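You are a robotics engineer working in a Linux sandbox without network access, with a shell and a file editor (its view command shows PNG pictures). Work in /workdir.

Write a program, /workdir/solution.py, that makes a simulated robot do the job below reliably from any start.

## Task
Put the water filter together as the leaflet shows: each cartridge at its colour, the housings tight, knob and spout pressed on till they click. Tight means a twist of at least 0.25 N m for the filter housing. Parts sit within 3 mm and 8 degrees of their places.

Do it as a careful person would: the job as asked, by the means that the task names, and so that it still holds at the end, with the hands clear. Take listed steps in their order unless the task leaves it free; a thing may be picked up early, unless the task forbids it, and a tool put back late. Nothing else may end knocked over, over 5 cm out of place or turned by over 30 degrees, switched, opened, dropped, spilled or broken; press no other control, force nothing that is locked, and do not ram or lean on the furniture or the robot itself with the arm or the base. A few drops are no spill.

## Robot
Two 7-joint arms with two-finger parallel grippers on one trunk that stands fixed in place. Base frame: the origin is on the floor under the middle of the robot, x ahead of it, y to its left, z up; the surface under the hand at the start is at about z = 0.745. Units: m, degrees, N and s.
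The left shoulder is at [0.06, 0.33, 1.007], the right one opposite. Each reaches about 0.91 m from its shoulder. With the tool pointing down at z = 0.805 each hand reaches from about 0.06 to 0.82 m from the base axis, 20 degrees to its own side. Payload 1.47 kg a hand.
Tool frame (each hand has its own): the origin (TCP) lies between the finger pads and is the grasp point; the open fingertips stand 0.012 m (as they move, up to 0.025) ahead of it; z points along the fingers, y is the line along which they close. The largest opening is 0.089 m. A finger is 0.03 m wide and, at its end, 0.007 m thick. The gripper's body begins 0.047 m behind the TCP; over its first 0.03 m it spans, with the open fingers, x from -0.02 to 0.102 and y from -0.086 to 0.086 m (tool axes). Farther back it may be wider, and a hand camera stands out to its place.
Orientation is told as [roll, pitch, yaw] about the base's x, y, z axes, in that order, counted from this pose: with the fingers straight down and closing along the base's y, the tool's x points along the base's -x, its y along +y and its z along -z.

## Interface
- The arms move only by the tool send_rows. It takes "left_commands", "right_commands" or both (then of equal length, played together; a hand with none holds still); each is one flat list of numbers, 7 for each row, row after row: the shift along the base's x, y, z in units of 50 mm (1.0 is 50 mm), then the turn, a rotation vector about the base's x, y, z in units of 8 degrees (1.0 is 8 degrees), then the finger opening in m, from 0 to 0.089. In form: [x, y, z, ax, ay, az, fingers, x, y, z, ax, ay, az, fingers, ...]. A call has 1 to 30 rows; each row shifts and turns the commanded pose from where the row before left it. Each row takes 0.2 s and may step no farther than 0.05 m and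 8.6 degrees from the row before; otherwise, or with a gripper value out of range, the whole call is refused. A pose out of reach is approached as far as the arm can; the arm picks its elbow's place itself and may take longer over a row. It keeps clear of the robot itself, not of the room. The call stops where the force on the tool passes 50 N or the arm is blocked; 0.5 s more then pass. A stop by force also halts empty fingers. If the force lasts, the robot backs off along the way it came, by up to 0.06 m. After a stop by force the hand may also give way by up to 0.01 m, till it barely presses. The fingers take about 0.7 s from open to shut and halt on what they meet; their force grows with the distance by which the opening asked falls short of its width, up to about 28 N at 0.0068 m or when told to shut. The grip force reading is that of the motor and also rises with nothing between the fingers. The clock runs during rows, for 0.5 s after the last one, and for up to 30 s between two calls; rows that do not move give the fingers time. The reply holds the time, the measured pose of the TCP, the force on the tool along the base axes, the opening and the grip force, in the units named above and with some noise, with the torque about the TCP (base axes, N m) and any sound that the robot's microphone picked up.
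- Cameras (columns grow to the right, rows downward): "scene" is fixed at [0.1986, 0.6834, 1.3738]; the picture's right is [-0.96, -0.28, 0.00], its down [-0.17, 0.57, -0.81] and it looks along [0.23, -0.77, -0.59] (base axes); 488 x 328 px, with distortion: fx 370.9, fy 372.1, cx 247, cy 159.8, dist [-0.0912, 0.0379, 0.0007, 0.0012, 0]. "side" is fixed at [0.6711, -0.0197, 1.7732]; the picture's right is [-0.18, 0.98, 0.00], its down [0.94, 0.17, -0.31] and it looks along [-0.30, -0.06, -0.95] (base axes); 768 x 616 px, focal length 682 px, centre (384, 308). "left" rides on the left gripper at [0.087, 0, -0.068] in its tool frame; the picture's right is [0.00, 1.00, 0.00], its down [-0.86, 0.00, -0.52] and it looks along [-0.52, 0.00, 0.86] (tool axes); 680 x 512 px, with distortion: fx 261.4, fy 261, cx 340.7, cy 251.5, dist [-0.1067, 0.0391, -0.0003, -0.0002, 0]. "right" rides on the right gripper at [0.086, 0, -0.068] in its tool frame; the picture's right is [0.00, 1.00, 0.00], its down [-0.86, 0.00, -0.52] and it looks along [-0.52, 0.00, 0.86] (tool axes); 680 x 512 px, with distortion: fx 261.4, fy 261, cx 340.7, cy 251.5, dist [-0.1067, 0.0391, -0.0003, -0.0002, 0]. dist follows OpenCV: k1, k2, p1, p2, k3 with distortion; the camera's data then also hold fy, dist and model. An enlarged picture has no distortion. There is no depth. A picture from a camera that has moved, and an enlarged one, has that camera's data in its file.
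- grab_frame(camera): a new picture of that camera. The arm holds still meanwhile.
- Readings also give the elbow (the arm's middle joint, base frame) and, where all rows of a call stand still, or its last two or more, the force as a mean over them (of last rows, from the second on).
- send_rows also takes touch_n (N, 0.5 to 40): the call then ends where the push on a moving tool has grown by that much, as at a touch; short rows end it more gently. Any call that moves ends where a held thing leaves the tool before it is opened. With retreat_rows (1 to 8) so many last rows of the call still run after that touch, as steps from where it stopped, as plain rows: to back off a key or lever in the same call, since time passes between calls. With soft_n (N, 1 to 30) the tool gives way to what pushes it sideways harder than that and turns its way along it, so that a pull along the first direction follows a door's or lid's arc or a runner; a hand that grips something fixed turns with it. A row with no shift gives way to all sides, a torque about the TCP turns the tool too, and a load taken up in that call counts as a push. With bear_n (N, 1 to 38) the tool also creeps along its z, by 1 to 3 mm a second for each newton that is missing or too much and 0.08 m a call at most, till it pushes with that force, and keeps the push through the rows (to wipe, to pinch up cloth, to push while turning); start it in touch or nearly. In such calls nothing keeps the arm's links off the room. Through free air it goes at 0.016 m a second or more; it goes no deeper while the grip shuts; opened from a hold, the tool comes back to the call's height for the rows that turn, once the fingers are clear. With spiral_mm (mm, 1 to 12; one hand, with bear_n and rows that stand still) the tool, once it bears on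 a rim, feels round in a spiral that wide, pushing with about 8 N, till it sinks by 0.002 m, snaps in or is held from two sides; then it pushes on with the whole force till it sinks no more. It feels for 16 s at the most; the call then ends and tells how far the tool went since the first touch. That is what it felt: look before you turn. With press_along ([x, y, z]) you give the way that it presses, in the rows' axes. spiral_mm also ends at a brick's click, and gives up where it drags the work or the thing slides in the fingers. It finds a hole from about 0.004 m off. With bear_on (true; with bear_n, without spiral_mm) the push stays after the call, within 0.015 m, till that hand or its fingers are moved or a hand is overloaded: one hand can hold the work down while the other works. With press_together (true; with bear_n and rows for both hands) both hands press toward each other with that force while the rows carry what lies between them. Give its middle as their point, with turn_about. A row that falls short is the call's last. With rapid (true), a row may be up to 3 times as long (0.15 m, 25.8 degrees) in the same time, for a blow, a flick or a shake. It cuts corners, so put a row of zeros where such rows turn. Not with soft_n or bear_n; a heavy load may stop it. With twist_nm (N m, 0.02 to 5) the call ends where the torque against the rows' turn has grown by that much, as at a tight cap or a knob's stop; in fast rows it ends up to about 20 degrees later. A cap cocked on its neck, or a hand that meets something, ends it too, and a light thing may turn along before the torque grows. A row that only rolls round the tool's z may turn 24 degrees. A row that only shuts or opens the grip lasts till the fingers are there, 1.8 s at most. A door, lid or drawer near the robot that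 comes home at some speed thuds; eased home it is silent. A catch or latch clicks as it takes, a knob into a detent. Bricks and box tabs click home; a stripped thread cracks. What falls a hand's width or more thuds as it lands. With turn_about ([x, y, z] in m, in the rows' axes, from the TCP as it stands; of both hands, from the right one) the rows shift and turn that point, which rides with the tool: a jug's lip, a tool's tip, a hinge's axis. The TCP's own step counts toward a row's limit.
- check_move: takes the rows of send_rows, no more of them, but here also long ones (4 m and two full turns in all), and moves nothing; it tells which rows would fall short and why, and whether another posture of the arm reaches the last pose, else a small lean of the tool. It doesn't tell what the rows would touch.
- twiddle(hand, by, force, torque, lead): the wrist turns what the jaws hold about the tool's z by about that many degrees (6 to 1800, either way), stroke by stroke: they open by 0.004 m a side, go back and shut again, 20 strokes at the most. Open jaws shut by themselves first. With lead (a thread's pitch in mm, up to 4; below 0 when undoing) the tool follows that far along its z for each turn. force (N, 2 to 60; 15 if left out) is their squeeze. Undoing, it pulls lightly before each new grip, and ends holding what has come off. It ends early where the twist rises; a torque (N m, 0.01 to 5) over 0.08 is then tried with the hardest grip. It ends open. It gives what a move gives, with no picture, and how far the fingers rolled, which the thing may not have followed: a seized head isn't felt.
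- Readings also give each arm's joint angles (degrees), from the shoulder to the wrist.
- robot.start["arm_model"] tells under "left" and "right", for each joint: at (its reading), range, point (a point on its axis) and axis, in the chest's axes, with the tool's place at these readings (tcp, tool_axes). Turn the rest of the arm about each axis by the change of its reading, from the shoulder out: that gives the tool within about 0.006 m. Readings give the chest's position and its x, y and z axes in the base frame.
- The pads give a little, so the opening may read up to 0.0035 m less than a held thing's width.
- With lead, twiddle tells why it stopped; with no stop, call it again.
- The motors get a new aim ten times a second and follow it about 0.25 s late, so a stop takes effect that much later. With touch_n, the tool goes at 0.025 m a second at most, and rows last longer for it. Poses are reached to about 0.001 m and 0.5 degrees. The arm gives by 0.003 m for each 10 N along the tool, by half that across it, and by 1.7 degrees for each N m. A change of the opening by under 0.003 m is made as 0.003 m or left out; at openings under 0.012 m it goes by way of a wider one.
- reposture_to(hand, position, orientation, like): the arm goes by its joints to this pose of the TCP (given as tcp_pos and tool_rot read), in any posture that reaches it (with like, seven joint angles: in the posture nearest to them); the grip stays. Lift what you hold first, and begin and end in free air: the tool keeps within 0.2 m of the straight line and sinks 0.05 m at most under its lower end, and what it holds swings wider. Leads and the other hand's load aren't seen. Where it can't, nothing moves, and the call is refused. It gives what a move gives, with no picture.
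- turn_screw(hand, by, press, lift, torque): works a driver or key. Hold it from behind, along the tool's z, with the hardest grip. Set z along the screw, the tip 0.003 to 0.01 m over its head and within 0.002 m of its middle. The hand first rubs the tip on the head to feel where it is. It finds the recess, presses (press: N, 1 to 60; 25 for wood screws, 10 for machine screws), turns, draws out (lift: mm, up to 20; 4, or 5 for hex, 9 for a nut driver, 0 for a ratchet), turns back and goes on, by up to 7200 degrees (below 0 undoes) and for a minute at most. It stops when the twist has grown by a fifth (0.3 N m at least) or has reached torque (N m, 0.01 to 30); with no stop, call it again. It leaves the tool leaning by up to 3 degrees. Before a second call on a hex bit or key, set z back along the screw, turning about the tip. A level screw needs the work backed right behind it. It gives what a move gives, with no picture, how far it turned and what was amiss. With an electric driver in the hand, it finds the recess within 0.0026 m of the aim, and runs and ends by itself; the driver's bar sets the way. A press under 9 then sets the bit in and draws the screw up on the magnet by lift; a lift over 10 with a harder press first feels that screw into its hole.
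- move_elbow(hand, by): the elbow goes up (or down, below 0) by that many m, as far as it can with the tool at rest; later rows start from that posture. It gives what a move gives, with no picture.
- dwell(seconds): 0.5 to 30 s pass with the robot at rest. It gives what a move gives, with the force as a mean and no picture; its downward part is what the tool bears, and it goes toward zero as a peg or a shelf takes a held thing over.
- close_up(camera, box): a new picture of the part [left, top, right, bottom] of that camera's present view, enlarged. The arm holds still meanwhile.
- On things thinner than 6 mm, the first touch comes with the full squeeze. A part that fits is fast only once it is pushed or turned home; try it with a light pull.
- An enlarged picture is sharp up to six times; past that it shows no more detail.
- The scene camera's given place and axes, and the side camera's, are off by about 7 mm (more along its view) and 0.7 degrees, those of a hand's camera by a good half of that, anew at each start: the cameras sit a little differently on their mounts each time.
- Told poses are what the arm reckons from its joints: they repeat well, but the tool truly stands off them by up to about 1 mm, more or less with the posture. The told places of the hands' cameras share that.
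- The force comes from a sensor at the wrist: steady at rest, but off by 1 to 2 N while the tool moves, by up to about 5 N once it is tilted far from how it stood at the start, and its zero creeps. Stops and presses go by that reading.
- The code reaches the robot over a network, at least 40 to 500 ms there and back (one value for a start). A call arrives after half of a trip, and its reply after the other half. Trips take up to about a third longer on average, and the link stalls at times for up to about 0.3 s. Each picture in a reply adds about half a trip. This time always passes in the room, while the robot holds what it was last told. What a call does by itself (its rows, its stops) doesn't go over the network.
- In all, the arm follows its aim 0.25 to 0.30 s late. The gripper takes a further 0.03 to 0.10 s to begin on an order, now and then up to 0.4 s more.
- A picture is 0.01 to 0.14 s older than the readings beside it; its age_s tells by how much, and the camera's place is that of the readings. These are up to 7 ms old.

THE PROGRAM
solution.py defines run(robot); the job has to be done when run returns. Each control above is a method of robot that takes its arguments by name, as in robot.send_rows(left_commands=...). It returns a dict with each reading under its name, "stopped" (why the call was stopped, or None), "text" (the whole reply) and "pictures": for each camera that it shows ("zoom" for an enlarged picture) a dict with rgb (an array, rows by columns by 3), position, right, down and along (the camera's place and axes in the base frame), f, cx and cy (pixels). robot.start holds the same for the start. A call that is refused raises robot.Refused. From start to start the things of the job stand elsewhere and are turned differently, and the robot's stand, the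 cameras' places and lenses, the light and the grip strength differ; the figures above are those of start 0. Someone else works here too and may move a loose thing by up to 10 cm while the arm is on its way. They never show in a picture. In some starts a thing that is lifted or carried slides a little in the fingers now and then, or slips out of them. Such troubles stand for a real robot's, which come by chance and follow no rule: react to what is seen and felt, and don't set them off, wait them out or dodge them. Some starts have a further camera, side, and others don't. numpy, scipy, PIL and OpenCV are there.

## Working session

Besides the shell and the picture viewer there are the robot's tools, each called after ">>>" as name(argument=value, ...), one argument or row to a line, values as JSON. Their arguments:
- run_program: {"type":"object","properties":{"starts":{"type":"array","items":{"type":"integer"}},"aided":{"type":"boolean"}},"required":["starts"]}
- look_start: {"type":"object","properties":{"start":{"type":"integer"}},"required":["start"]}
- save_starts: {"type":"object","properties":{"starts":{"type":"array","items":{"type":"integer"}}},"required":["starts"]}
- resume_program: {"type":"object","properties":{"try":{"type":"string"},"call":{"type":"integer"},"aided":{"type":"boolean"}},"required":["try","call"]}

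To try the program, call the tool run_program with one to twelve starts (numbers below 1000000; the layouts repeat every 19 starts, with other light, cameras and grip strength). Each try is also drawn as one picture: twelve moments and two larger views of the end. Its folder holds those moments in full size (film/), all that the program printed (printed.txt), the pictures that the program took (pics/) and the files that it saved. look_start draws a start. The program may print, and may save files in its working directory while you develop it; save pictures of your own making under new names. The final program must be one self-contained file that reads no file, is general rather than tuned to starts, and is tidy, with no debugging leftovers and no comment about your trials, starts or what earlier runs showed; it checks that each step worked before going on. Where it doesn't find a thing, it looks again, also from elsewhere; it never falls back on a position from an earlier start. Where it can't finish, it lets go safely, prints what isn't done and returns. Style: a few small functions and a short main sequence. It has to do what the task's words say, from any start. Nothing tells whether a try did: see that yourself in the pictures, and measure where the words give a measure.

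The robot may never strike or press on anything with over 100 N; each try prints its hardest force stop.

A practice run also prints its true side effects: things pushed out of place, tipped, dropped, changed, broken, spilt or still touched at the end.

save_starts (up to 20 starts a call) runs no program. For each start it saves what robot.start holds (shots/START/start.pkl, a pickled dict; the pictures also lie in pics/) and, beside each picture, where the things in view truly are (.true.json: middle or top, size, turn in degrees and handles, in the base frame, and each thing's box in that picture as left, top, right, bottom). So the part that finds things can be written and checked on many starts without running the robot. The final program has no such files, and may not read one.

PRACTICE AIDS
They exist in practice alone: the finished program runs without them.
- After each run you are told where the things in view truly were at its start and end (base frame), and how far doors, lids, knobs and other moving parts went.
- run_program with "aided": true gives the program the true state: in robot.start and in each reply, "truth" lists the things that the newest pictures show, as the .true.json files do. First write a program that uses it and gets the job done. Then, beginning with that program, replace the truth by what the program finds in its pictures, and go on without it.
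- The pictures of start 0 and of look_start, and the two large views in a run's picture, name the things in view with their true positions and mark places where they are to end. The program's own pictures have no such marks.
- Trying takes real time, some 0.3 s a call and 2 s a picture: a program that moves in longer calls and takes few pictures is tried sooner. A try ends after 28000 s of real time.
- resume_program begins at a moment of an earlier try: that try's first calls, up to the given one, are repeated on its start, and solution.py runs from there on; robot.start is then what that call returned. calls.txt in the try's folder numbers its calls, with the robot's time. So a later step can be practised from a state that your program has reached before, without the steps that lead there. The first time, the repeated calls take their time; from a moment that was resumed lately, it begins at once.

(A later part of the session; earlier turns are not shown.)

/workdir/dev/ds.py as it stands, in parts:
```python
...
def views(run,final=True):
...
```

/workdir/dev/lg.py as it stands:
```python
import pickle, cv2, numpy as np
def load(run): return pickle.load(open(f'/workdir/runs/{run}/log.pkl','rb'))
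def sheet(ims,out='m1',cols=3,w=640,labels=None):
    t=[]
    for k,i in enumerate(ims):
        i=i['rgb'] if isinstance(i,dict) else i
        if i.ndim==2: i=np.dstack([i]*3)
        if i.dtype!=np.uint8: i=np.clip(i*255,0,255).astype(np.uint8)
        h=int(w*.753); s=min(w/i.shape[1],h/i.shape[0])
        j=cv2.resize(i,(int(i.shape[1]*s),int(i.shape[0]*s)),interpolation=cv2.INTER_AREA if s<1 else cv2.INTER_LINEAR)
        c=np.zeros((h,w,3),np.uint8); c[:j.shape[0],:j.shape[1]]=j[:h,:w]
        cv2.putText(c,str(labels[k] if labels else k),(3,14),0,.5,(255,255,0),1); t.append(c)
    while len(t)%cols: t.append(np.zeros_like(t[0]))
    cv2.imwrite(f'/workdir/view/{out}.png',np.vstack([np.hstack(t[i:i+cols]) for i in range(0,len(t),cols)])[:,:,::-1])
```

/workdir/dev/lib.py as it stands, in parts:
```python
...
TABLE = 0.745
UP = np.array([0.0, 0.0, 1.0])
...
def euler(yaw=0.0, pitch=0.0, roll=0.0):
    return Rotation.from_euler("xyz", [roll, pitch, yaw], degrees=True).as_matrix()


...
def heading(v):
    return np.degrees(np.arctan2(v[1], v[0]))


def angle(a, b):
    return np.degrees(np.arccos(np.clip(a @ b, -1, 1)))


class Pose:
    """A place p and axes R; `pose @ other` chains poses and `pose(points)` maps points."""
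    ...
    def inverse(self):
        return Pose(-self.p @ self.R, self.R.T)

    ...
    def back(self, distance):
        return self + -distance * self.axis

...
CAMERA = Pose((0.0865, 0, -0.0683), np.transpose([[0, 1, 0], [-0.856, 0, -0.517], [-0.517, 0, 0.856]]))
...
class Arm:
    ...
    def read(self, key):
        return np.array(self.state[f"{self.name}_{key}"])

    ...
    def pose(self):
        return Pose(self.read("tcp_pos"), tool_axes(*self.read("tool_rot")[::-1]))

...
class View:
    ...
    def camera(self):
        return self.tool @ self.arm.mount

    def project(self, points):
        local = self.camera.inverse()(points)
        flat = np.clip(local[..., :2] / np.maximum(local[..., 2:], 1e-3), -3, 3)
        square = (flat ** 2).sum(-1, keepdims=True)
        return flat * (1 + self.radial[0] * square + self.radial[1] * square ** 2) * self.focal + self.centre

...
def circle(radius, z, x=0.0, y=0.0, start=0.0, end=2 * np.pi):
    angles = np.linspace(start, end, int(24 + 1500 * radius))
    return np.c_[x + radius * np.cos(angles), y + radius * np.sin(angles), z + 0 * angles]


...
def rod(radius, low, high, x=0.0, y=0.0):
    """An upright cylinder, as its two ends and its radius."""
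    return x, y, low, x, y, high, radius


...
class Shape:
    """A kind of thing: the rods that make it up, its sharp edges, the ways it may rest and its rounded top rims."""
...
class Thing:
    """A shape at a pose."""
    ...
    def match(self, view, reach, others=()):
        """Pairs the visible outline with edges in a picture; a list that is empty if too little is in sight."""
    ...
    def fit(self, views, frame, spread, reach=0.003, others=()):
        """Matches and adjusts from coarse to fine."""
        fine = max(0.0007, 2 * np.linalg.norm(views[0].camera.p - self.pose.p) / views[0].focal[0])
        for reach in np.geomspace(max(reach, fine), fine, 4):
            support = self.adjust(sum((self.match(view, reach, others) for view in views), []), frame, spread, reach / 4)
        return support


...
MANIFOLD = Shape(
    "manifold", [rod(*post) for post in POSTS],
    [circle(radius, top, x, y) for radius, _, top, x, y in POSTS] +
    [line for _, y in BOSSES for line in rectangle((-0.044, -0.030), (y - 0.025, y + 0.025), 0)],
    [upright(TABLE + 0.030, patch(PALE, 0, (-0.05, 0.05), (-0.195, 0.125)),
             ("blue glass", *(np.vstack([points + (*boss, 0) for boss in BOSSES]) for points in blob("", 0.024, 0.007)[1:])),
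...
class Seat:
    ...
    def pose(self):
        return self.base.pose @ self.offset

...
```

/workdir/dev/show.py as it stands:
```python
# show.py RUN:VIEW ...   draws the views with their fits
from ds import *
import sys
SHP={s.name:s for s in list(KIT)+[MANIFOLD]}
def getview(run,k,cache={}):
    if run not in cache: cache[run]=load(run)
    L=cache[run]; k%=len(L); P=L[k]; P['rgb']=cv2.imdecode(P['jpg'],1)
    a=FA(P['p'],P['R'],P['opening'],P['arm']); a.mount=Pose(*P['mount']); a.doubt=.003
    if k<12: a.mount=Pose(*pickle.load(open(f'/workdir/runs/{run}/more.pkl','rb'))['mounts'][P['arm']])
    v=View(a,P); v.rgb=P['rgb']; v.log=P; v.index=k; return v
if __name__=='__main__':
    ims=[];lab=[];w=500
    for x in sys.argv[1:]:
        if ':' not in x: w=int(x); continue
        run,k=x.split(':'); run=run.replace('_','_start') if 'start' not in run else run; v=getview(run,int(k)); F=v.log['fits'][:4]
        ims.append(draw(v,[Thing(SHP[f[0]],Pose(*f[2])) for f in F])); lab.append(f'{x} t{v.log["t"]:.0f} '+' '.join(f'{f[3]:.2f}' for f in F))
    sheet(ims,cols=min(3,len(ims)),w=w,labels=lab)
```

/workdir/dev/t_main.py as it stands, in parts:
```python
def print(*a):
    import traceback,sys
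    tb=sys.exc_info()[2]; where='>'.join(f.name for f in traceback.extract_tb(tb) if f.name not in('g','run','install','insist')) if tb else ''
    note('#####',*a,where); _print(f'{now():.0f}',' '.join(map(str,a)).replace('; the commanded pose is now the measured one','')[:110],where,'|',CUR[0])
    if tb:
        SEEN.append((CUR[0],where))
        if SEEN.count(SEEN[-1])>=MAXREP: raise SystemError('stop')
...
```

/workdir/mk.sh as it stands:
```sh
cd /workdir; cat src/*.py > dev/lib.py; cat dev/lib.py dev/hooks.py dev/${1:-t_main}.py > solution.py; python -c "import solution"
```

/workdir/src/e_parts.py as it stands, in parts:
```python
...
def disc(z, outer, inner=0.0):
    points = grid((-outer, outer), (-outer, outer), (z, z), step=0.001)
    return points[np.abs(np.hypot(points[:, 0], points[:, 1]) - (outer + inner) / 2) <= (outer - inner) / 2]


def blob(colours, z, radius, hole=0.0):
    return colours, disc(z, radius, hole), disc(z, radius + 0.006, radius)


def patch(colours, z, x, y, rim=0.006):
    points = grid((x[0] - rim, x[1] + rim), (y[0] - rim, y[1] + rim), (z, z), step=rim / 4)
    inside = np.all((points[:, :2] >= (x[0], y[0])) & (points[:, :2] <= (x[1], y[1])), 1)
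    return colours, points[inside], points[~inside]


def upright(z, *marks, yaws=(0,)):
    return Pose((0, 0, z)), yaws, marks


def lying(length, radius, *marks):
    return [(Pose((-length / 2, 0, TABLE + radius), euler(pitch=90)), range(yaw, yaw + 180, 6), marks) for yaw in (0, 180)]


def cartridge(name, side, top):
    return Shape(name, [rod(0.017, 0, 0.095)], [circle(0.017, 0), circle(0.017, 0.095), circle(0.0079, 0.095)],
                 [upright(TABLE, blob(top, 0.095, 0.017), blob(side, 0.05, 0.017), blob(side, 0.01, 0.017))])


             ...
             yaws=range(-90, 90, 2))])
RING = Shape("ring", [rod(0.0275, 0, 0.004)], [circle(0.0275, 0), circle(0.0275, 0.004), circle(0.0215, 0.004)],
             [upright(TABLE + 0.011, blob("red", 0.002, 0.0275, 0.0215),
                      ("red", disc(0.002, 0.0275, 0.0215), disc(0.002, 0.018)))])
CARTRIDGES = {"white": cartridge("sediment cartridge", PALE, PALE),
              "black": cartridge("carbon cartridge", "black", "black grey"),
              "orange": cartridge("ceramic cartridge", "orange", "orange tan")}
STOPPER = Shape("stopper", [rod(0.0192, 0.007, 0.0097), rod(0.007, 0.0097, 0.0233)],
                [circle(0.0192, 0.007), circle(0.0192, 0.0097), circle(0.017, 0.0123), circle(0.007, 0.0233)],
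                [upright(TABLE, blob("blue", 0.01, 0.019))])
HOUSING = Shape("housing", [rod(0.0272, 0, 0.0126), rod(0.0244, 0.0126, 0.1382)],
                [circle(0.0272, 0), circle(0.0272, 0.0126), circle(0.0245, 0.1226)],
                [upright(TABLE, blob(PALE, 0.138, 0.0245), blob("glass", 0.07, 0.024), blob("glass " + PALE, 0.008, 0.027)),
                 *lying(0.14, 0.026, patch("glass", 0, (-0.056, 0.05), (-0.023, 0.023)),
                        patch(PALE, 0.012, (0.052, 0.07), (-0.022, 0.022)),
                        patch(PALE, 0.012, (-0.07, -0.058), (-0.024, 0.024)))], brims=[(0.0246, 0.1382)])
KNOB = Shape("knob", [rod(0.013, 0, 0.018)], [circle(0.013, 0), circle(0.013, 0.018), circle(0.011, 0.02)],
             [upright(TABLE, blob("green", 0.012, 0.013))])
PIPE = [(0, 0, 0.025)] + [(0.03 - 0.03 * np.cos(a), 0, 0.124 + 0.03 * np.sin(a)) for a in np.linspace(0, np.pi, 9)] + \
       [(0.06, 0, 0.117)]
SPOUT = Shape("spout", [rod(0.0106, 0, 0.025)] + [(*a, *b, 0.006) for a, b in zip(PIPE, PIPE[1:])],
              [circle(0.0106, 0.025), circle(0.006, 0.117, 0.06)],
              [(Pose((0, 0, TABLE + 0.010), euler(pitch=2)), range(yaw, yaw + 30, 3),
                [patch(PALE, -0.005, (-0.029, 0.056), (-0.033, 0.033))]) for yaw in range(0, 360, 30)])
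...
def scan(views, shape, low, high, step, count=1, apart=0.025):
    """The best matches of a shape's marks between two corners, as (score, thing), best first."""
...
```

View /workdir/view/m1.png

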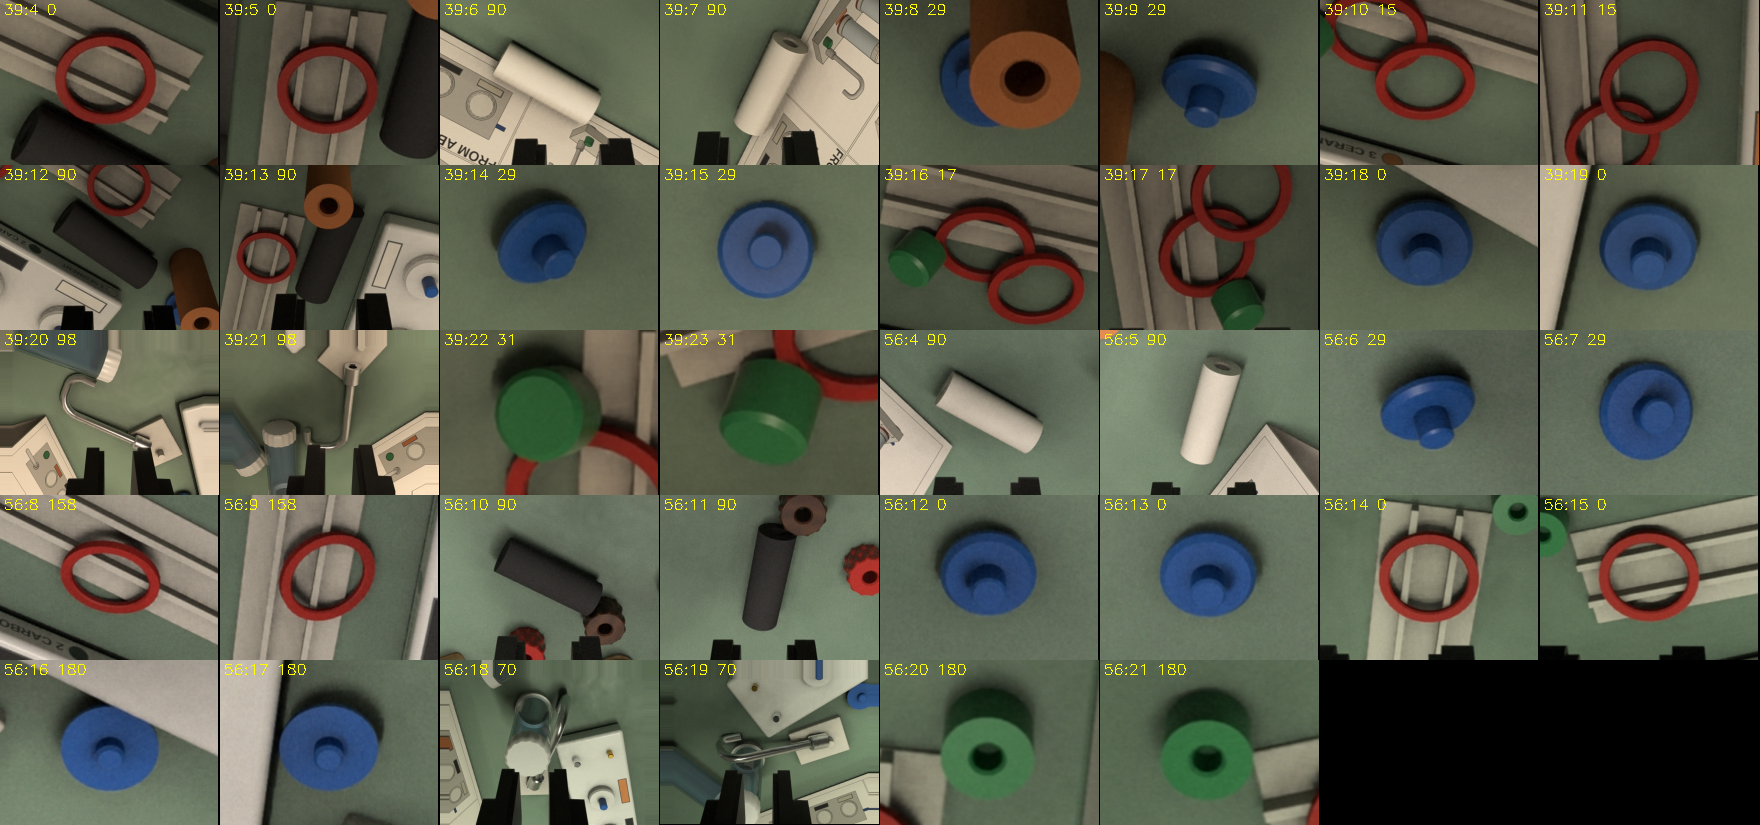

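```bash
cd /workdir && cat > dev/stat.py <<'E'
import sys,re,glob,collections,numpy as np
D=collections.defaultdict(list)
for pat in sys.argv[1:]:
  for f in glob.glob(f'/workdir/runs/{pat}*/notes.txt'):
    cur=''
    for l in open(f):
        w=l.split()
        if len(w)>3 and w[2]=='=====': cur=w[3][:4]
        if len(w)>6 and w[2]=='fit':
            s=[x for x in w[5:8] if re.fullmatch(r'[01]\.\d\d',x)]
            if s: D[w[3],cur,w[5][:5]].append(float(s[0]))
        if len(w)>3 and w[2]=='find_again':
            s=l.split(']')[1].split()
            if s: D['again',cur,''].append(float(s[0]))
for k in sorted(D): v=np.sort(D[k]); print(k,len(v),v[:5],np.median(v).round(2))
E
mv dev/stat.py dev/fstat.py; python dev/fstat.py 016 024 028
```

```text
('again', 'carb', '') 17 [0.91 0.91 0.91 0.91 0.91] 0.92
('again', 'cera', '') 17 [0.89 0.89 0.9  0.91 0.91] 0.94
('again', 'hous', '') 39 [0.45 0.56 0.63 0.64 0.67] 0.73
('again', 'knob', '') 9 [0.81 0.81 0.83 0.84 0.89] 0.89
('again', 'ring', '') 56 [0.17 0.18 0.18 0.23 0.35] 0.88
('again', 'sedi', '') 17 [0.79 0.79 0.82 0.83 0.83] 0.85
('again', 'spou', '') 9 [0.43 0.51 0.55 0.68 0.7 ] 0.7
('again', 'stop', '') 52 [0.46 0.61 0.66 0.66 0.68] 0.83
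('calibrate', '', 'manif') 144 [0.6  0.6  0.62 0.62 0.78] 0.89
('check_seated', 'carb', 'carbo') 17 [0.88 0.88 0.89 0.89 0.89] 0.92
('check_seated', 'cera', 'ceram') 17 [0.88 0.88 0.89 0.89 0.91] 0.93
('check_seated', 'hous', 'housi') 107 [0.41 0.48 0.51 0.53 0.55] 0.71
('check_seated', 'knob', 'knob') 25 [0.75 0.76 0.78 0.79 0.8 ] 0.84
('check_seated', 'ring', 'ring') 52 [0.36 0.71 0.71 0.71 0.72] 0.78
('check_seated', 'sedi', 'sedim') 17 [0.76 0.8  0.82 0.82 0.84] 0.87
('check_seated', 'spou', 'spout') 9 [0.1  0.25 0.64 0.68 0.69] 0.69
('check_seated', 'stop', 'stopp') 48 [0.64 0.68 0.69 0.69 0.7 ] 0.82
('hand_over', 'hous', 'housi') 30 [0.58 0.59 0.63 0.63 0.63] 0.75
('line_up', 'carb', 'carbo') 29 [0.81 0.81 0.82 0.82 0.83] 0.88
('line_up', 'carb', 'manif') 29 [0.74 0.75 0.77 0.79 0.79] 0.82
('line_up', 'cera', 'ceram') 25 [0.84 0.9  0.9  0.91 0.92] 0.95
('line_up', 'cera', 'manif') 25 [0.66 0.68 0.68 0.68 0.74] 0.79
('line_up', 'hous', 'housi') 74 [0.5  0.51 0.61 0.61 0.61] 0.77
('line_up', 'hous', 'manif') 74 [0.38 0.46 0.49 0.54 0.55] 0.67
('line_up', 'knob', 'knob') 16 [0.79 0.8  0.82 0.83 0.83] 0.85
('line_up', 'knob', 'manif') 16 [0.84 0.87 0.87 0.87 0.89] 0.92
('line_up', 'ring', 'manif') 76 [0.61 0.62 0.72 0.74 0.75] 0.85
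('line_up', 'ring', 'ring') 76 [0.66 0.71 0.71 0.71 0.72] 0.8
('line_up', 'sedi', 'manif') 23 [0.77 0.83 0.84 0.84 0.84] 0.86
('line_up', 'sedi', 'sedim') 23 [0.88 0.88 0.88 0.88 0.89] 0.92
('line_up', 'spou', 'manif') 12 [0.   0.47 0.5  0.62 0.67] 0.74
('line_up', 'spou', 'spout') 13 [0.29 0.43 0.69 0.7  0.7 ] 0.71
('line_up', 'stop', 'carbo') 23 [0.87 0.88 0.88 0.89 0.9 ] 0.93
('line_up', 'stop', 'ceram') 22 [0.81 0.81 0.84 0.84 0.84] 0.93
('line_up', 'stop', 'sedim') 24 [0.68 0.75 0.75 0.8  0.81] 0.88
('line_up', 'stop', 'stopp') 69 [0.64 0.71 0.75 0.76 0.78] 0.96
```

```bash
cd /workdir/dev && cat meas.py | head -40; cat > t_ex1.py <<'E'
from show import *
run='026_start56'
def crop(v,im,c,size):
    u=v.project(np.array(c)); r=int(size*v.focal[0]/np.linalg.norm(v.camera.p-c))
    return cv2.getRectSubPix(im,(int(2*r*1.33),2*r),tuple(map(float,u)))
def big(v,things,c,size,k=5):
    u=v.project(np.array(c)); r=int(size*v.focal[0]/np.linalg.norm(v.camera.p-c)); o=np.round(u-(r*1.33,r)).astype(int)
    im=cv2.warpAffine(v.rgb,np.float32([[k,0,-k*o[0]],[0,k,-k*o[1]]]),(int(2*r*1.33*k),2*r*k),flags=cv2.INTER_CUBIC)
    im=np.clip(im*(110/np.median(im)),0,255).astype(np.uint8)
    for t in things:
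        m=t.match(v,.001)
        if not m: continue
        _,p,px,n,f=m[0]; u=v.project(t.pose(p)); e=np.abs(((u-px)*n).sum(1))
        for a,ok,mm in zip((u-o)*k,f,e): cv2.circle(im,(int(a[0]),int(a[1])),2,(255,255,0) if ok and mm<.0004 else (255,0,255),-1,cv2.LINE_AA)
    return im
if __name__=='__main__':
  S=Shape("stopper", [rod(0.0192, 0.007, 0.0097), rod(0.007, 0.0097, 0.0233),rod(.006,0,.007)],
                [circle(0.0192, 0.007), circle(0.0192, 0.0097), circle(0.017, 0.0123), circle(0.007, 0.0233),circle(.006,0)],[])
  K=Shape("knob", [rod(0.013, 0, 0.018)], [circle(0.013, 0), circle(0.013, 0.018), circle(0.011, 0.02),circle(.0055,0)],[])
  ims=[]
  for k,sh,c,R in((16,S,(.647,.031,.77),euler(0,180)),(12,S,(.757,.361,.745),np.eye(3)),(20,K,(.41,-.052,.765),euler(0,180))):
    V=[getview(run,k),getview(run,k+1)]; t=Thing(sh,Pose(c,R)); s=t.fit(V,Pose(t.middle),(.003,.003,.003,.02,.02,0)); print(s,t.pose.p,t.pose.axis)
    ims+=[big(v,[t],t.middle,.026) for v in V]
  sheet(ims,cols=3,w=600)
E
python t_ex1.py
```

```text
import numpy as np, cv2
from scipy.spatial.transform import Rotation as Rot
from scipy.optimize import least_squares
from scipy.ndimage import map_coordinates
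from lg import *
def cam(P,m):
    A=np.array([P['right'],P['down'],P['along']]); return P['position']+m[:3]@A, Rot.from_rotvec(m[3:6]).as_matrix()@A
def proj(P,m,X):
    o,A=cam(P,m); d=(X-o)@A.T; x=d[:,:2]/d[:,2:]
    if 'dist' in P:
        k=P['dist']; r2=(x*x).sum(1,keepdims=True); x=x*(1+k[0]*r2+k[1]*r2*r2)
    s=1+(m[6] if len(m)>6 else 0)
    return x*s*[P['f'],P.get('fy',P['f'])]+[P['cx'],P['cy']]
def search(P,m,X,O,W,rad):
    if 'L' not in P: P['L']=cv2.GaussianBlur(np.log(P['rgb'].astype(np.float32)+40),(0,0),1.)
    u=proj(P,m,X); n=proj(P,m,X+O[0]*1e-4)-u; t=proj(P,m,X+O[1]*1e-4)-u
    nn=np.c_[t[:,1],-t[:,0]]; nn/=np.linalg.norm(nn,axis=1,keepdims=True); nn*=np.sign((nn*n).sum(1))[:,None]
    px=P['f']/np.median((X-P['position'])@P['along']); k=max(3,int(rad*px)); s=np.arange(-k-1,k+2)
    g=(u[:,None]+nn[:,None]*s[None,:,None]).astype(np.float32)
    v=cv2.remap(P['L'],g[...,0],g[...,1],cv2.INTER_LINEAR,borderValue=(np.nan,)*3)
    d=v[:,:-2]-v[:,2:]; e=np.where(np.abs(W).sum(1)[:,None]>0,(d*W[:,None]).sum(2),np.linalg.norm(d,axis=2)); e=np.nan_to_num(e)
    i=np.clip((e*np.exp(-.5*(s[1:-1]/k)**2)).argmax(1),1,e.shape[1]-2); r=np.arange(len(i)); a,b,c=e[r,i-1],e[r,i],e[r,i+1]
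    ok=(b>=a)&(b>=c)&(b>.04)&~np.isnan(v).any((1,2)); off=s[1:-1][i]+.5*(a-c)/np.minimum(a-2*b+c,-1e-6)
    return u+nn*off[:,None],nn,ok,px
0.6923076923076923 [0.64686483 0.03133994 0.76937593] [ 8.06193737e-04 -6.52615733e-03 -9.99978379e-01]
0.7147058823529412 [0.75696956 0.36057073 0.74697223] [-7.82372640e-04  3.61323475e-03  9.99993166e-01]
0.6481481481481481 [ 0.4101995  -0.05239912  0.7650089 ] [ 0.00147121  0.00225561 -0.99999637]
```

View /workdir/view/m1.png

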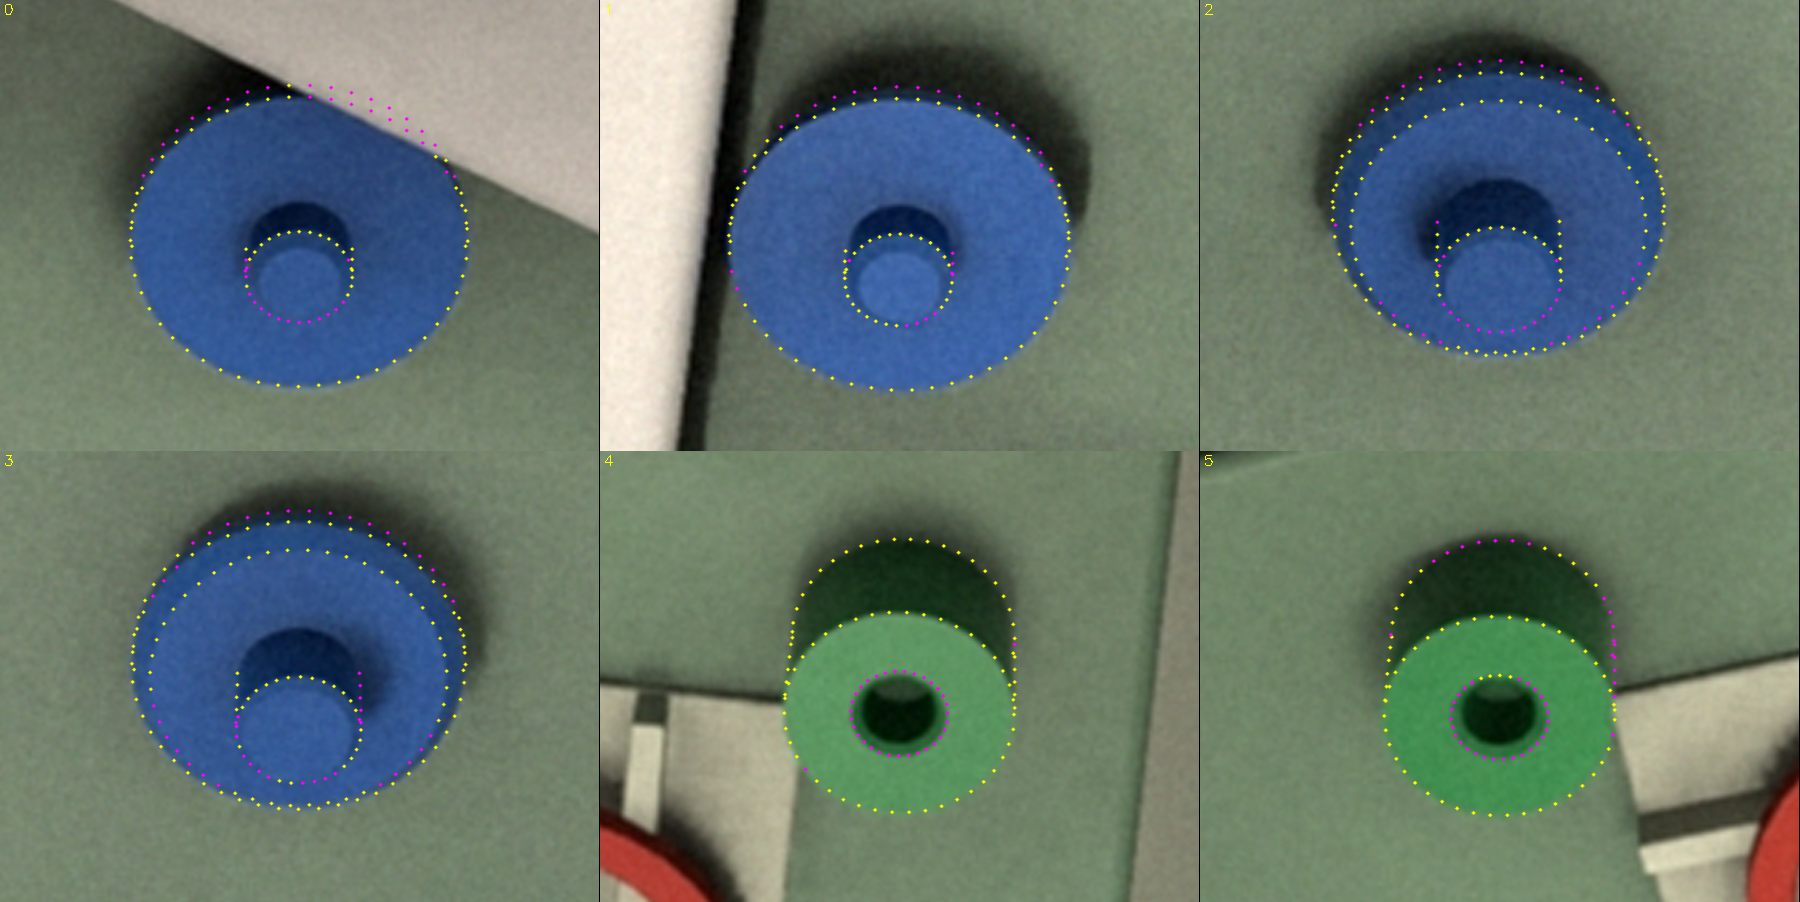

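```bash
cd /workdir && python - <<'E'
import re
p='src/e_parts.py'; s=open(p).read()
old=s[s.index('RING = Shape('):s.index('CARTRIDGES = {')]
new='''LEVELS = TABLE, TABLE + 0.011, TABLE + 0.030      # the table, the rings' rest and the manifold's top
RING = Shape("ring", [rod(0.0275, 0, 0.004)], [circle(0.0275, 0), circle(0.0275, 0.004), circle(0.0215, 0.004)],
             [upright(z, blob("red", 0.002, 0.0275, 0.0215), ("red", disc(0.002, 0.0275, 0.0215), disc(0.002, 0.018)))
              for z in LEVELS])
'''
s=s.replace(old,new)
old=s[s.index('STOPPER = Shape('):s.index('HOUSING = Shape(')]
new='''STOPPER = Shape("stopper", [rod(0.006, 0.001, 0.007), rod(0.0192, 0.007, 0.0097), rod(0.007, 0.0097, 0.0233)],
                [circle(0.006, 0.001), circle(0.006, 0.007), circle(0.0192, 0.007), circle(0.0192, 0.0097),
                 circle(0.017, 0.0123), circle(0.007, 0.0123), circle(0.007, 0.0233)],
                [upright(z, blob("blue", 0.01, 0.019)) for z in LEVELS[::2]])
'''
s=s.replace(old,new)
old=s[s.index('KNOB = Shape('):s.index('PIPE = [')]
new='''KNOB = Shape("knob", [rod(0.013, 0, 0.018)], [circle(0.0045, 0), circle(0.013, 0), circle(0.013, 0.018), circle(0.011, 0.02)],
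             [upright(z, blob("green", 0.012, 0.013)) for z in LEVELS[::2]])
'''
s=s.replace(old,new)
s=s.replace('''[circle(0.017, 0), circle(0.017, 0.095), circle(0.0079, 0.095)],
                 [upright(TABLE, blob(top, 0.095, 0.017), blob(side, 0.05, 0.017), blob(side, 0.01, 0.017))])''',
'''[circle(radius, z) for radius in (0.017, 0.0079) for z in (0, 0.095)],
                 [upright(TABLE, blob(top, 0.095, 0.017), blob(side, 0.05, 0.017), blob(side, 0.01, 0.017)),
                  lying(0.095, 0.017, patch(top + " " + side, 0.003, (-0.047, 0.047), (-0.017, 0.017)))[0]])''')
open(p,'w').write(s)
E
sh mk.sh; cd dev; cat > t_ex2.py <<'E'
from show import *
from t_ex1 import big
import time
NAME={'seal ring':RING,'cartridge stopper':STOPPER,'tap knob':KNOB,'swan spout':SPOUT,'filter housing':HOUSING,**{s.name:s for s in CARTRIDGES.values()}}
FREE=(.004,.004,.004,.15,.15,.15)
TUMBLES=[euler(yaw,tilt) for tilt in range(0,181,30) for yaw in range(0,360,60 if tilt%180 else 360)]
def study(views,shape,point,others=()):
    score,seen=scan(views,shape,point-.02,point+.02,.002)[0]
    starts=[seen.pose]+[Pose(seen.middle,R)@Pose((0,0,-shape.length/2)) for R in TUMBLES if shape.length<.03]
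    fits=[]
    for pose in starts:
        t=Thing(shape,pose); t.fit(views,Pose(t.middle),FREE,.005,others); fits.append((t.fit(views,Pose(t.middle),FREE,.002,others),t))
    return score,sorted(fits,key=lambda f:-f[0])
if __name__=='__main__':
  ims=[];lab=[]
  for run in sys.argv[1:]:
    m=pickle.load(open(f'/workdir/runs/{run}/more.pkl','rb'))
    for t,k in m['ex']:
        sh=NAME[t['name']]
        if sh is SPOUT: continue
        V=[getview(run,k),getview(run,k+1)]; t0=time.time(); c=np.array(t['centre'])
        sc,F=study(V,sh,c+.004)
        print(k,sh.name[:5],t['tilt'],f'{sc:.2f}',((F[0][1].middle-c)*1000).round(0),' '.join(f'{s:.2f}:{angle(x.pose.axis,UP):.0f}' for s,x in F[:7]),'| other',next((f'{s:.2f}:{angle(x.pose.axis,UP):.0f}' for s,x in F if angle(x.pose.axis,F[0][1].pose.axis)>15),''),f'{time.time()-t0:.1f}s')
        ims.append(big(V[1],[F[0][1]],c,max(t['size'])*.7,3)); lab.append(k)
  sheet(ims,cols=6,w=300,labels=lab)
E
python t_ex2.py 026_start39 026_start56
```

```text
4 ring 0 0.84 [-1. -3.  2.] 0.68:1 0.68:1 0.64:179 0.46:153 0.44:21 0.44:19 0.42:156 | other 0.64:179 1.9s
6 sedim 90 0.78 [ 0. -1.  3.] 0.69:90 | other  0.4s
8 stopp 29 0.50 [ 1. -3.  3.] 0.59:28 0.57:28 0.32:7 0.32:7 0.31:8 0.30:14 0.30:152 | other 0.32:7 2.3s
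10 ring 15 0.66 [-0. -3. -0.] 0.64:10 0.64:10 0.63:170 0.49:26 0.48:154 0.47:154 0.45:25 | other 0.63:170 1.9s
12 carbo 90 0.73 [ -1. -11.   2.] 0.46:87 | other  0.3s
14 stopp 29 0.68 [ 0. -3. -4.] 0.70:156 0.68:155 0.66:28 0.66:25 0.66:29 0.61:153 0.61:153 | other 0.66:28 2.3s
16 ring 17 0.61 [-2. -3. -0.] 0.60:21 0.58:168 0.50:120 0.49:12 0.49:12 0.47:152 0.44:60 | other 0.58:168 1.7s
18 stopp 0 0.91 [ 0. -2.  1.] 0.65:2 0.65:2 0.65:2 0.65:2 0.64:2 0.64:2 0.64:2 | other 0.52:178 2.1s
22 knob 31 0.65 [ 0.  0. -1.] 0.84:31 0.64:149 0.44:28 0.38:157 0.38:38 0.37:9 0.37:9 | other 0.64:149 1.6s
4 sedim 90 1.00 [-2. 12.  2.] 0.37:93 | other  0.4s
6 stopp 29 0.75 [-0.  0.  1.] 0.80:29 0.79:29 0.51:160 0.48:164 0.48:159 0.45:153 0.36:17 | other 0.51:160 2.2s
8 ring 158 0.57 [-1.  1.  1.] 0.95:158 0.66:25 0.61:163 0.52:15 0.52:15 0.42:153 0.40:60 | other 0.66:25 1.8s
10 carbo 90 0.77 [-8.  8.  2.] 0.42:90 | other  0.3s
12 stopp 0 0.91 [-0. -0.  1.] 0.74:0 0.74:0 0.73:0 0.73:0 0.73:0 0.73:0 0.73:0 | other 0.54:180 2.2s
14 ring 0 0.92 [-0.  0. -0.] 0.89:180 0.84:0 0.84:0 0.84:1 0.51:160 0.50:61 0.48:156 | other 0.84:0 1.8s
16 stopp 180 0.68 [-0.  0.  1.] 0.72:179 0.72:179 0.72:179 0.72:179 0.72:179 0.72:179 0.67:179 | other 0.43:1 2.1s
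20 knob 180 0.59 [ 0. -0.  1.] 0.80:179 0.79:179 0.79:179 0.58:1 0.58:1 0.42:18 0.42:66 | other 0.58:1 2.0s
```

```bash
cd /workdir/dev; cat > t_ex3.py <<'E'
from show import *
for run in sys.argv[1:]:
    m=pickle.load(open(f'/workdir/runs/{run}/more.pkl','rb')); M=Pose(*m['manifold']); print(run,M.p.round(4),round(heading(M.R[:,0]),2))
    for n,(p,R) in m['mounts'].items():
        d=CAMERA.inverse()@Pose(p,R); print('  ',n,(d.p*1000).round(1),Rotation.from_matrix(d.R).as_rotvec(degrees=True).round(2))
    for k in range(4):
        v=getview(run,k); t=Thing(MANIFOLD,M); s=t.fit([v],M,(.003,.003,0,0,0,.01),.005); print('    ',k,v.arm.name,f'{s:.2f}',((t.pose.p-M.p)*1000).round(1))
E
python t_ex3.py 026_start39 026_start56 028_start39 028_start2 028_start16; grep calibrate ../runs/026_start39/notes.txt | cut -c1-150
```

```text
026_start39 [0.5749 0.0845 0.775 ] -0.09
   left [ 1.1 -1.   0.2] [-0.6  -0.18  0.36]
   right [-4.4  0.6 -1.8] [0.01 0.25 0.1 ]
     0 left 0.84 [1.4 1.3 0. ]
     1 right 0.78 [ 1.2 -0.1  0. ]
     2 left 0.69 [ 1.4 -4.9  0. ]
     3 right 0.79 [ 0.1 -1.1  0. ]
026_start56 [0.5747 0.0849 0.775 ] -0.05
   left [ 1.1 -2.5 -7.4] [ 0.15 -0.03 -0.01]
   right [ 5.5  3.6 -7.4] [-0.12  0.37 -0.22]
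     0 left 0.80 [0.5 0.8 0. ]
     1 right 0.69 [1.4 0.5 0. ]
     2 left 0.74 [-0.4 -0.5  0. ]
     3 right 0.77 [-0.2 -0.8  0. ]
028_start39 [0.575  0.0848 0.775 ] -0.1
   left [-0.1 -0.2  0.7] [-0.4   0.07  0.39]
   right [-3.7  0.7 -1.1] [0.06 0.14 0.07]
     0 left 0.85 [ 1.2 -0.   0. ]
     1 right 0.80 [1.6 0.4 0. ]
     2 left 0.71 [ 0.1 -3.8  0. ]
     3 right 0.80 [-0.5 -1.8  0. ]
028_start2 [0.575  0.0851 0.775 ] 0.06
   left [-1.1  2.7 -3.4] [0.06 0.05 0.08]
   right [3.6 0.4 1.6] [ 0.07 -0.14 -0.08]
     0 left 0.75 [1.  1.1 0. ]
     1 right 0.74 [ 0.8 -0.1  0. ]
     2 left 0.75 [ 0.7 -0.5  0. ]
     3 right 0.78 [-1.9 -2.1  0. ]
028_start16 [ 0.575  -0.0648  0.775 ] -0.03
   left [-1.1  5.9 -1.6] [ 0.47  0.02 -0.04]
   right [-0.7 -2.9  9.9] [-0.19 -0.49  0.36]
     0 left 0.80 [ 1.1 -0.1  0. ]
     1 right 0.72 [1.2 0.8 0. ]
     2 left 0.81 [-0.5 -0.5  0. ]
     3 right 0.70 [-1.1 -0.9  0. ]
37 c24   fit calibrate v4 manifold 0.85 d [ 0.7 -0.2 -0.6] r [-0.6  0.1  0.3] at [0.5737 0.0838 0.7744]
44 c28   fit calibrate v5 manifold 0.99 d [ 0.4  0.7 -0.5] r [-0.1 -0.2  0.3] at [0.5774 0.0827 0.7745]
51 c32   fit calibrate v6 manifold 0.91 d [-0.1  0.1 -0.7] r [ 0.3 -0.1  0.3] at [0.5769 0.0861 0.7743]
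58 c36   fit calibrate v7 manifold 0.66 d [ 2.4 -2.4  0.3] r [-0.4  0.2  1.4] at [0.5734 0.0856 0.7753]
73 c42   fit calibrate v8 manifold 0.85 d [ 2.4  0.7 -1.9] r [-0.3 -0.2 -0.1] at [0.5759 0.0875 0.7731]
80 c46   fit calibrate v9 manifold 0.97 d [ 0.4 -1.3 -1.5] r [-0.   0.1 -0.2] at [0.5778 0.0835 0.7735]
87 c50   fit calibrate v10 manifold 0.90 d [-1.3  0.6 -1.7] r [ 0.1  0.1 -0.1] at [0.5741 0.0814 0.7733]
94 c54   fit calibrate v11 manifold 0.84 d [ 1.   2.8 -1.2] r [ 0.1 -0.2 -0.2] at [0.5724 0.0857 0.7738]
```

```bash
cd /workdir/dev; cat > t_ex4.py <<'E'
from t_ex2 import *
for run in sys.argv[1:]:
    m=pickle.load(open(f'/workdir/runs/{run}/more.pkl','rb'))
    for t,k in m['ex']:
        sh=NAME[t['name']]
        if sh.length>.03 or t['tilt'] not in(0,180): continue
        c=np.array(t['centre']); R=euler(0,t['tilt'])
        for j in(0,1):
            v=getview(run,k+j); x=Thing(sh,Pose(c,R)@Pose((0,0,-(.0125 if sh is STOPPER else .01 if sh is KNOB else .002)))); p=x.pose.p; u=v.project(p)
            s=x.fit([v],Pose(c),(.004,.004,0,0,0,0),.005); print(k+j,v.arm.name,sh.name,f'{s:.2f}',((x.pose.p-p)*1000).round(1),(v.project(x.pose.p)-u).round(1),v.focal.round(),v.centre.round(1),v.size,'yaw',round(heading(-v.tool.R[:,0])),v.log.get('age_s'))
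E
python t_ex4.py 026_start39 026_start56; python - <<'E'
import pickle
for i in (1,18,20,37):
    s=pickle.load(open(f'/workdir/shots/{i}/start.pkl','rb'))
    print({k:v for k,v in s['pictures']['left'].items() if k in('f','fy','cx','cy','dist')})
E
```

```text
4 left ring 0.87 [-0.7 -2.5  0. ] [-4.5 -3.6] [1027. 1027.] [342.7 238.2] [680 513] yaw 28 0.017
5 left ring 0.20 [-0.3 -0.   0. ] [-0.7  0. ] [1027. 1027.] [342.7 238.2] [680 513] yaw -82 0.048
18 left stopper 0.74 [ 1.4 -1.1  0. ] [-4.   1.2] [1027. 1027.] [342.7 238.2] [680 513] yaw 33 0.037
19 left stopper 0.73 [ 0.1 -2.3  0. ] [-0.9  4.7] [1027. 1027.] [342.7 238.2] [680 513] yaw -77 0.018
12 left stopper 0.71 [0.5 0.4 0. ] [-0.5  1.3] [1027. 1027.] [342.7 238.2] [680 513] yaw 57 0.043
13 left stopper 0.74 [ 0.4 -1.1  0. ] [-0.8  2.2] [1027. 1027.] [342.7 238.2] [680 513] yaw -53 0.015
14 right ring 0.96 [0.  0.2 0. ] [-0.1  0.4] [1027. 1027.] [342.7 238.2] [680 513] yaw 94 0.022
15 right ring 0.91 [-0.5  0.1  0. ] [-0.1 -1.1] [1027. 1027.] [342.7 238.2] [680 513] yaw -16 0.028
16 left stopper 0.71 [-0.   0.4  0. ] [0.9 0.4] [1027. 1027.] [342.7 238.2] [680 513] yaw 28 0.024
17 left stopper 0.74 [-0.1  0.1  0. ] [-0.1 -0.2] [1027. 1027.] [342.7 238.2] [680 513] yaw -82 0.041
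20 right knob 0.83 [ 0.3 -0.4  0. ] [-0.8 -0.8] [1027. 1027.] [342.7 238.2] [680 513] yaw 94 0.026
21 right knob 0.77 [-0.1 -0.5  0. ] [-1.2  0.1] [1027. 1027.] [342.7 238.2] [680 513] yaw -17 0.035
{'f': 261.4, 'cx': 340.7, 'cy': 251.5, 'fy': 261.0, 'dist': array([-0.1067,  0.0391, -0.0003, -0.0002,  0.    ])}
{'f': 261.4, 'cx': 340.7, 'cy': 251.5, 'fy': 261.0, 'dist': array([-0.1067,  0.0391, -0.0003, -0.0002,  0.    ])}
{'f': 261.4, 'cx': 340.7, 'cy': 251.5, 'fy': 261.0, 'dist': array([-0.1067,  0.0391, -0.0003, -0.0002,  0.    ])}
{'f': 261.4, 'cx': 340.7, 'cy': 251.5, 'fy': 261.0, 'dist': array([-0.1067,  0.0391, -0.0003, -0.0002,  0.    ])}
```

```bash
cd /workdir/dev; python - <<'E'
s=open('t_ex2.py').read()
a=s.index('def study'); b=s.index("if __name__")
s=s[:a]+'''def study(views,shape,point,others=()):
    found=scan(views,shape,point-.02,point+.02,.002); score,seen=found[0]
    if shape.length<.03: starts=[Pose(seen.middle,R)@Pose((0,0,-shape.length/2)) for R in TUMBLES]
    else: starts=[t.pose.back(d) for _,t in found[:4] for d in(-.01,-.005,0,.005,.01)]
    fits=[]; arm=views[0].arm; mount=arm.mount
    views[1].arm=arm
    for pose in starts:
        t=Thing(shape,pose)
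        for reach in(.005,.002): s=t.fit(views,Pose(t.middle),FREE+(.001,),reach,others)
        fits.append((s,t)); arm.mount=mount
    return score,sorted(fits,key=lambda f:-f[0])
'''+s[b:]
open('t_ex2.py','w').write(s)
E
python t_ex2.py 026_start39 026_start56
```

```text
4 ring 0 0.84 [-1. -4.  2.] 0.95:179 0.91:1 0.51:160 0.49:153 0.48:158 0.45:21 0.42:17 | other 0.91:1 1.9s
6 sedim 90 0.78 [ 0. -1.  3.] 0.74:90 0.74:90 0.42:88 0.38:84 0.27:95 0.17:3 0.15:4 | other 0.17:3 0.8s
8 stopp 29 0.50 [ 1. -4.  2.] 0.61:28 0.60:28 0.38:167 0.35:7 0.33:157 0.33:7 0.32:13 | other 0.38:167 2.2s
10 ring 15 0.66 [-0. -2.  1.] 0.90:15 0.71:170 0.66:10 0.50:26 0.50:154 0.48:154 0.47:55 | other 0.71:170 2.1s
12 carbo 90 0.73 [-1. -5.  1.] 0.41:81 0.40:87 0.26:89 0.21:3 0.21:2 0.20:99 0.17:3 | other 0.21:3 0.8s
14 stopp 29 0.68 [-0. -1.  1.] 0.86:29 0.86:29 0.85:29 0.85:29 0.78:152 0.78:152 0.77:152 | other 0.78:152 2.2s
16 ring 17 0.61 [-2. -3.  1.] 0.55:168 0.47:120 0.46:60 0.44:27 0.43:152 0.41:10 0.37:153 | other 0.47:120 1.9s
18 stopp 0 0.91 [ 0. -1.  1.] 0.77:1 0.76:1 0.76:1 0.76:1 0.76:1 0.75:1 0.75:1 | other 0.56:180 2.3s
22 knob 31 0.65 [ 0.  0. -1.] 0.82:31 0.65:149 0.57:28 0.46:13 0.43:28 0.40:142 0.39:81 | other 0.65:149 1.8s
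4 sedim 90 1.00 [ 1.  3. -2.] 0.52:92 0.46:91 0.39:93 0.32:92 0.29:90 0.24:8 0.23:7 | other 0.24:8 0.8s
6 stopp 29 0.75 [-0.  0.  1.] 0.80:28 0.79:28 0.52:163 0.51:158 0.50:153 0.49:160 0.43:34 | other 0.52:163 2.1s
8 ring 158 0.57 [-0.  1.  1.] 0.93:158 0.60:27 0.60:163 0.52:15 0.42:120 0.41:26 0.41:153 | other 0.60:27 1.8s
10 carbo 90 0.77 [-0. -1.  1.] 0.83:90 0.48:90 0.43:90 0.41:90 0.37:91 0.30:3 0.28:5 | other 0.30:3 0.8s
12 stopp 0 0.91 [-0. -0.  1.] 0.74:0 0.74:0 0.73:0 0.72:0 0.72:0 0.72:0 0.71:0 | other 0.54:176 2.3s
14 ring 0 0.92 [-0.  0. -0.] 0.93:0 0.92:180 0.69:3 0.53:61 0.53:160 0.50:156 0.48:154 | other 0.92:180 1.9s
16 stopp 180 0.68 [-0.  0.  1.] 0.73:179 0.72:179 0.72:179 0.71:179 0.70:179 0.70:179 0.70:179 | other 0.43:1 2.2s
20 knob 180 0.59 [ 0. -0.  1.] 0.82:180 0.81:180 0.81:180 0.62:0 0.45:7 0.42:19 0.40:117 | other 0.62:0 1.8s
```

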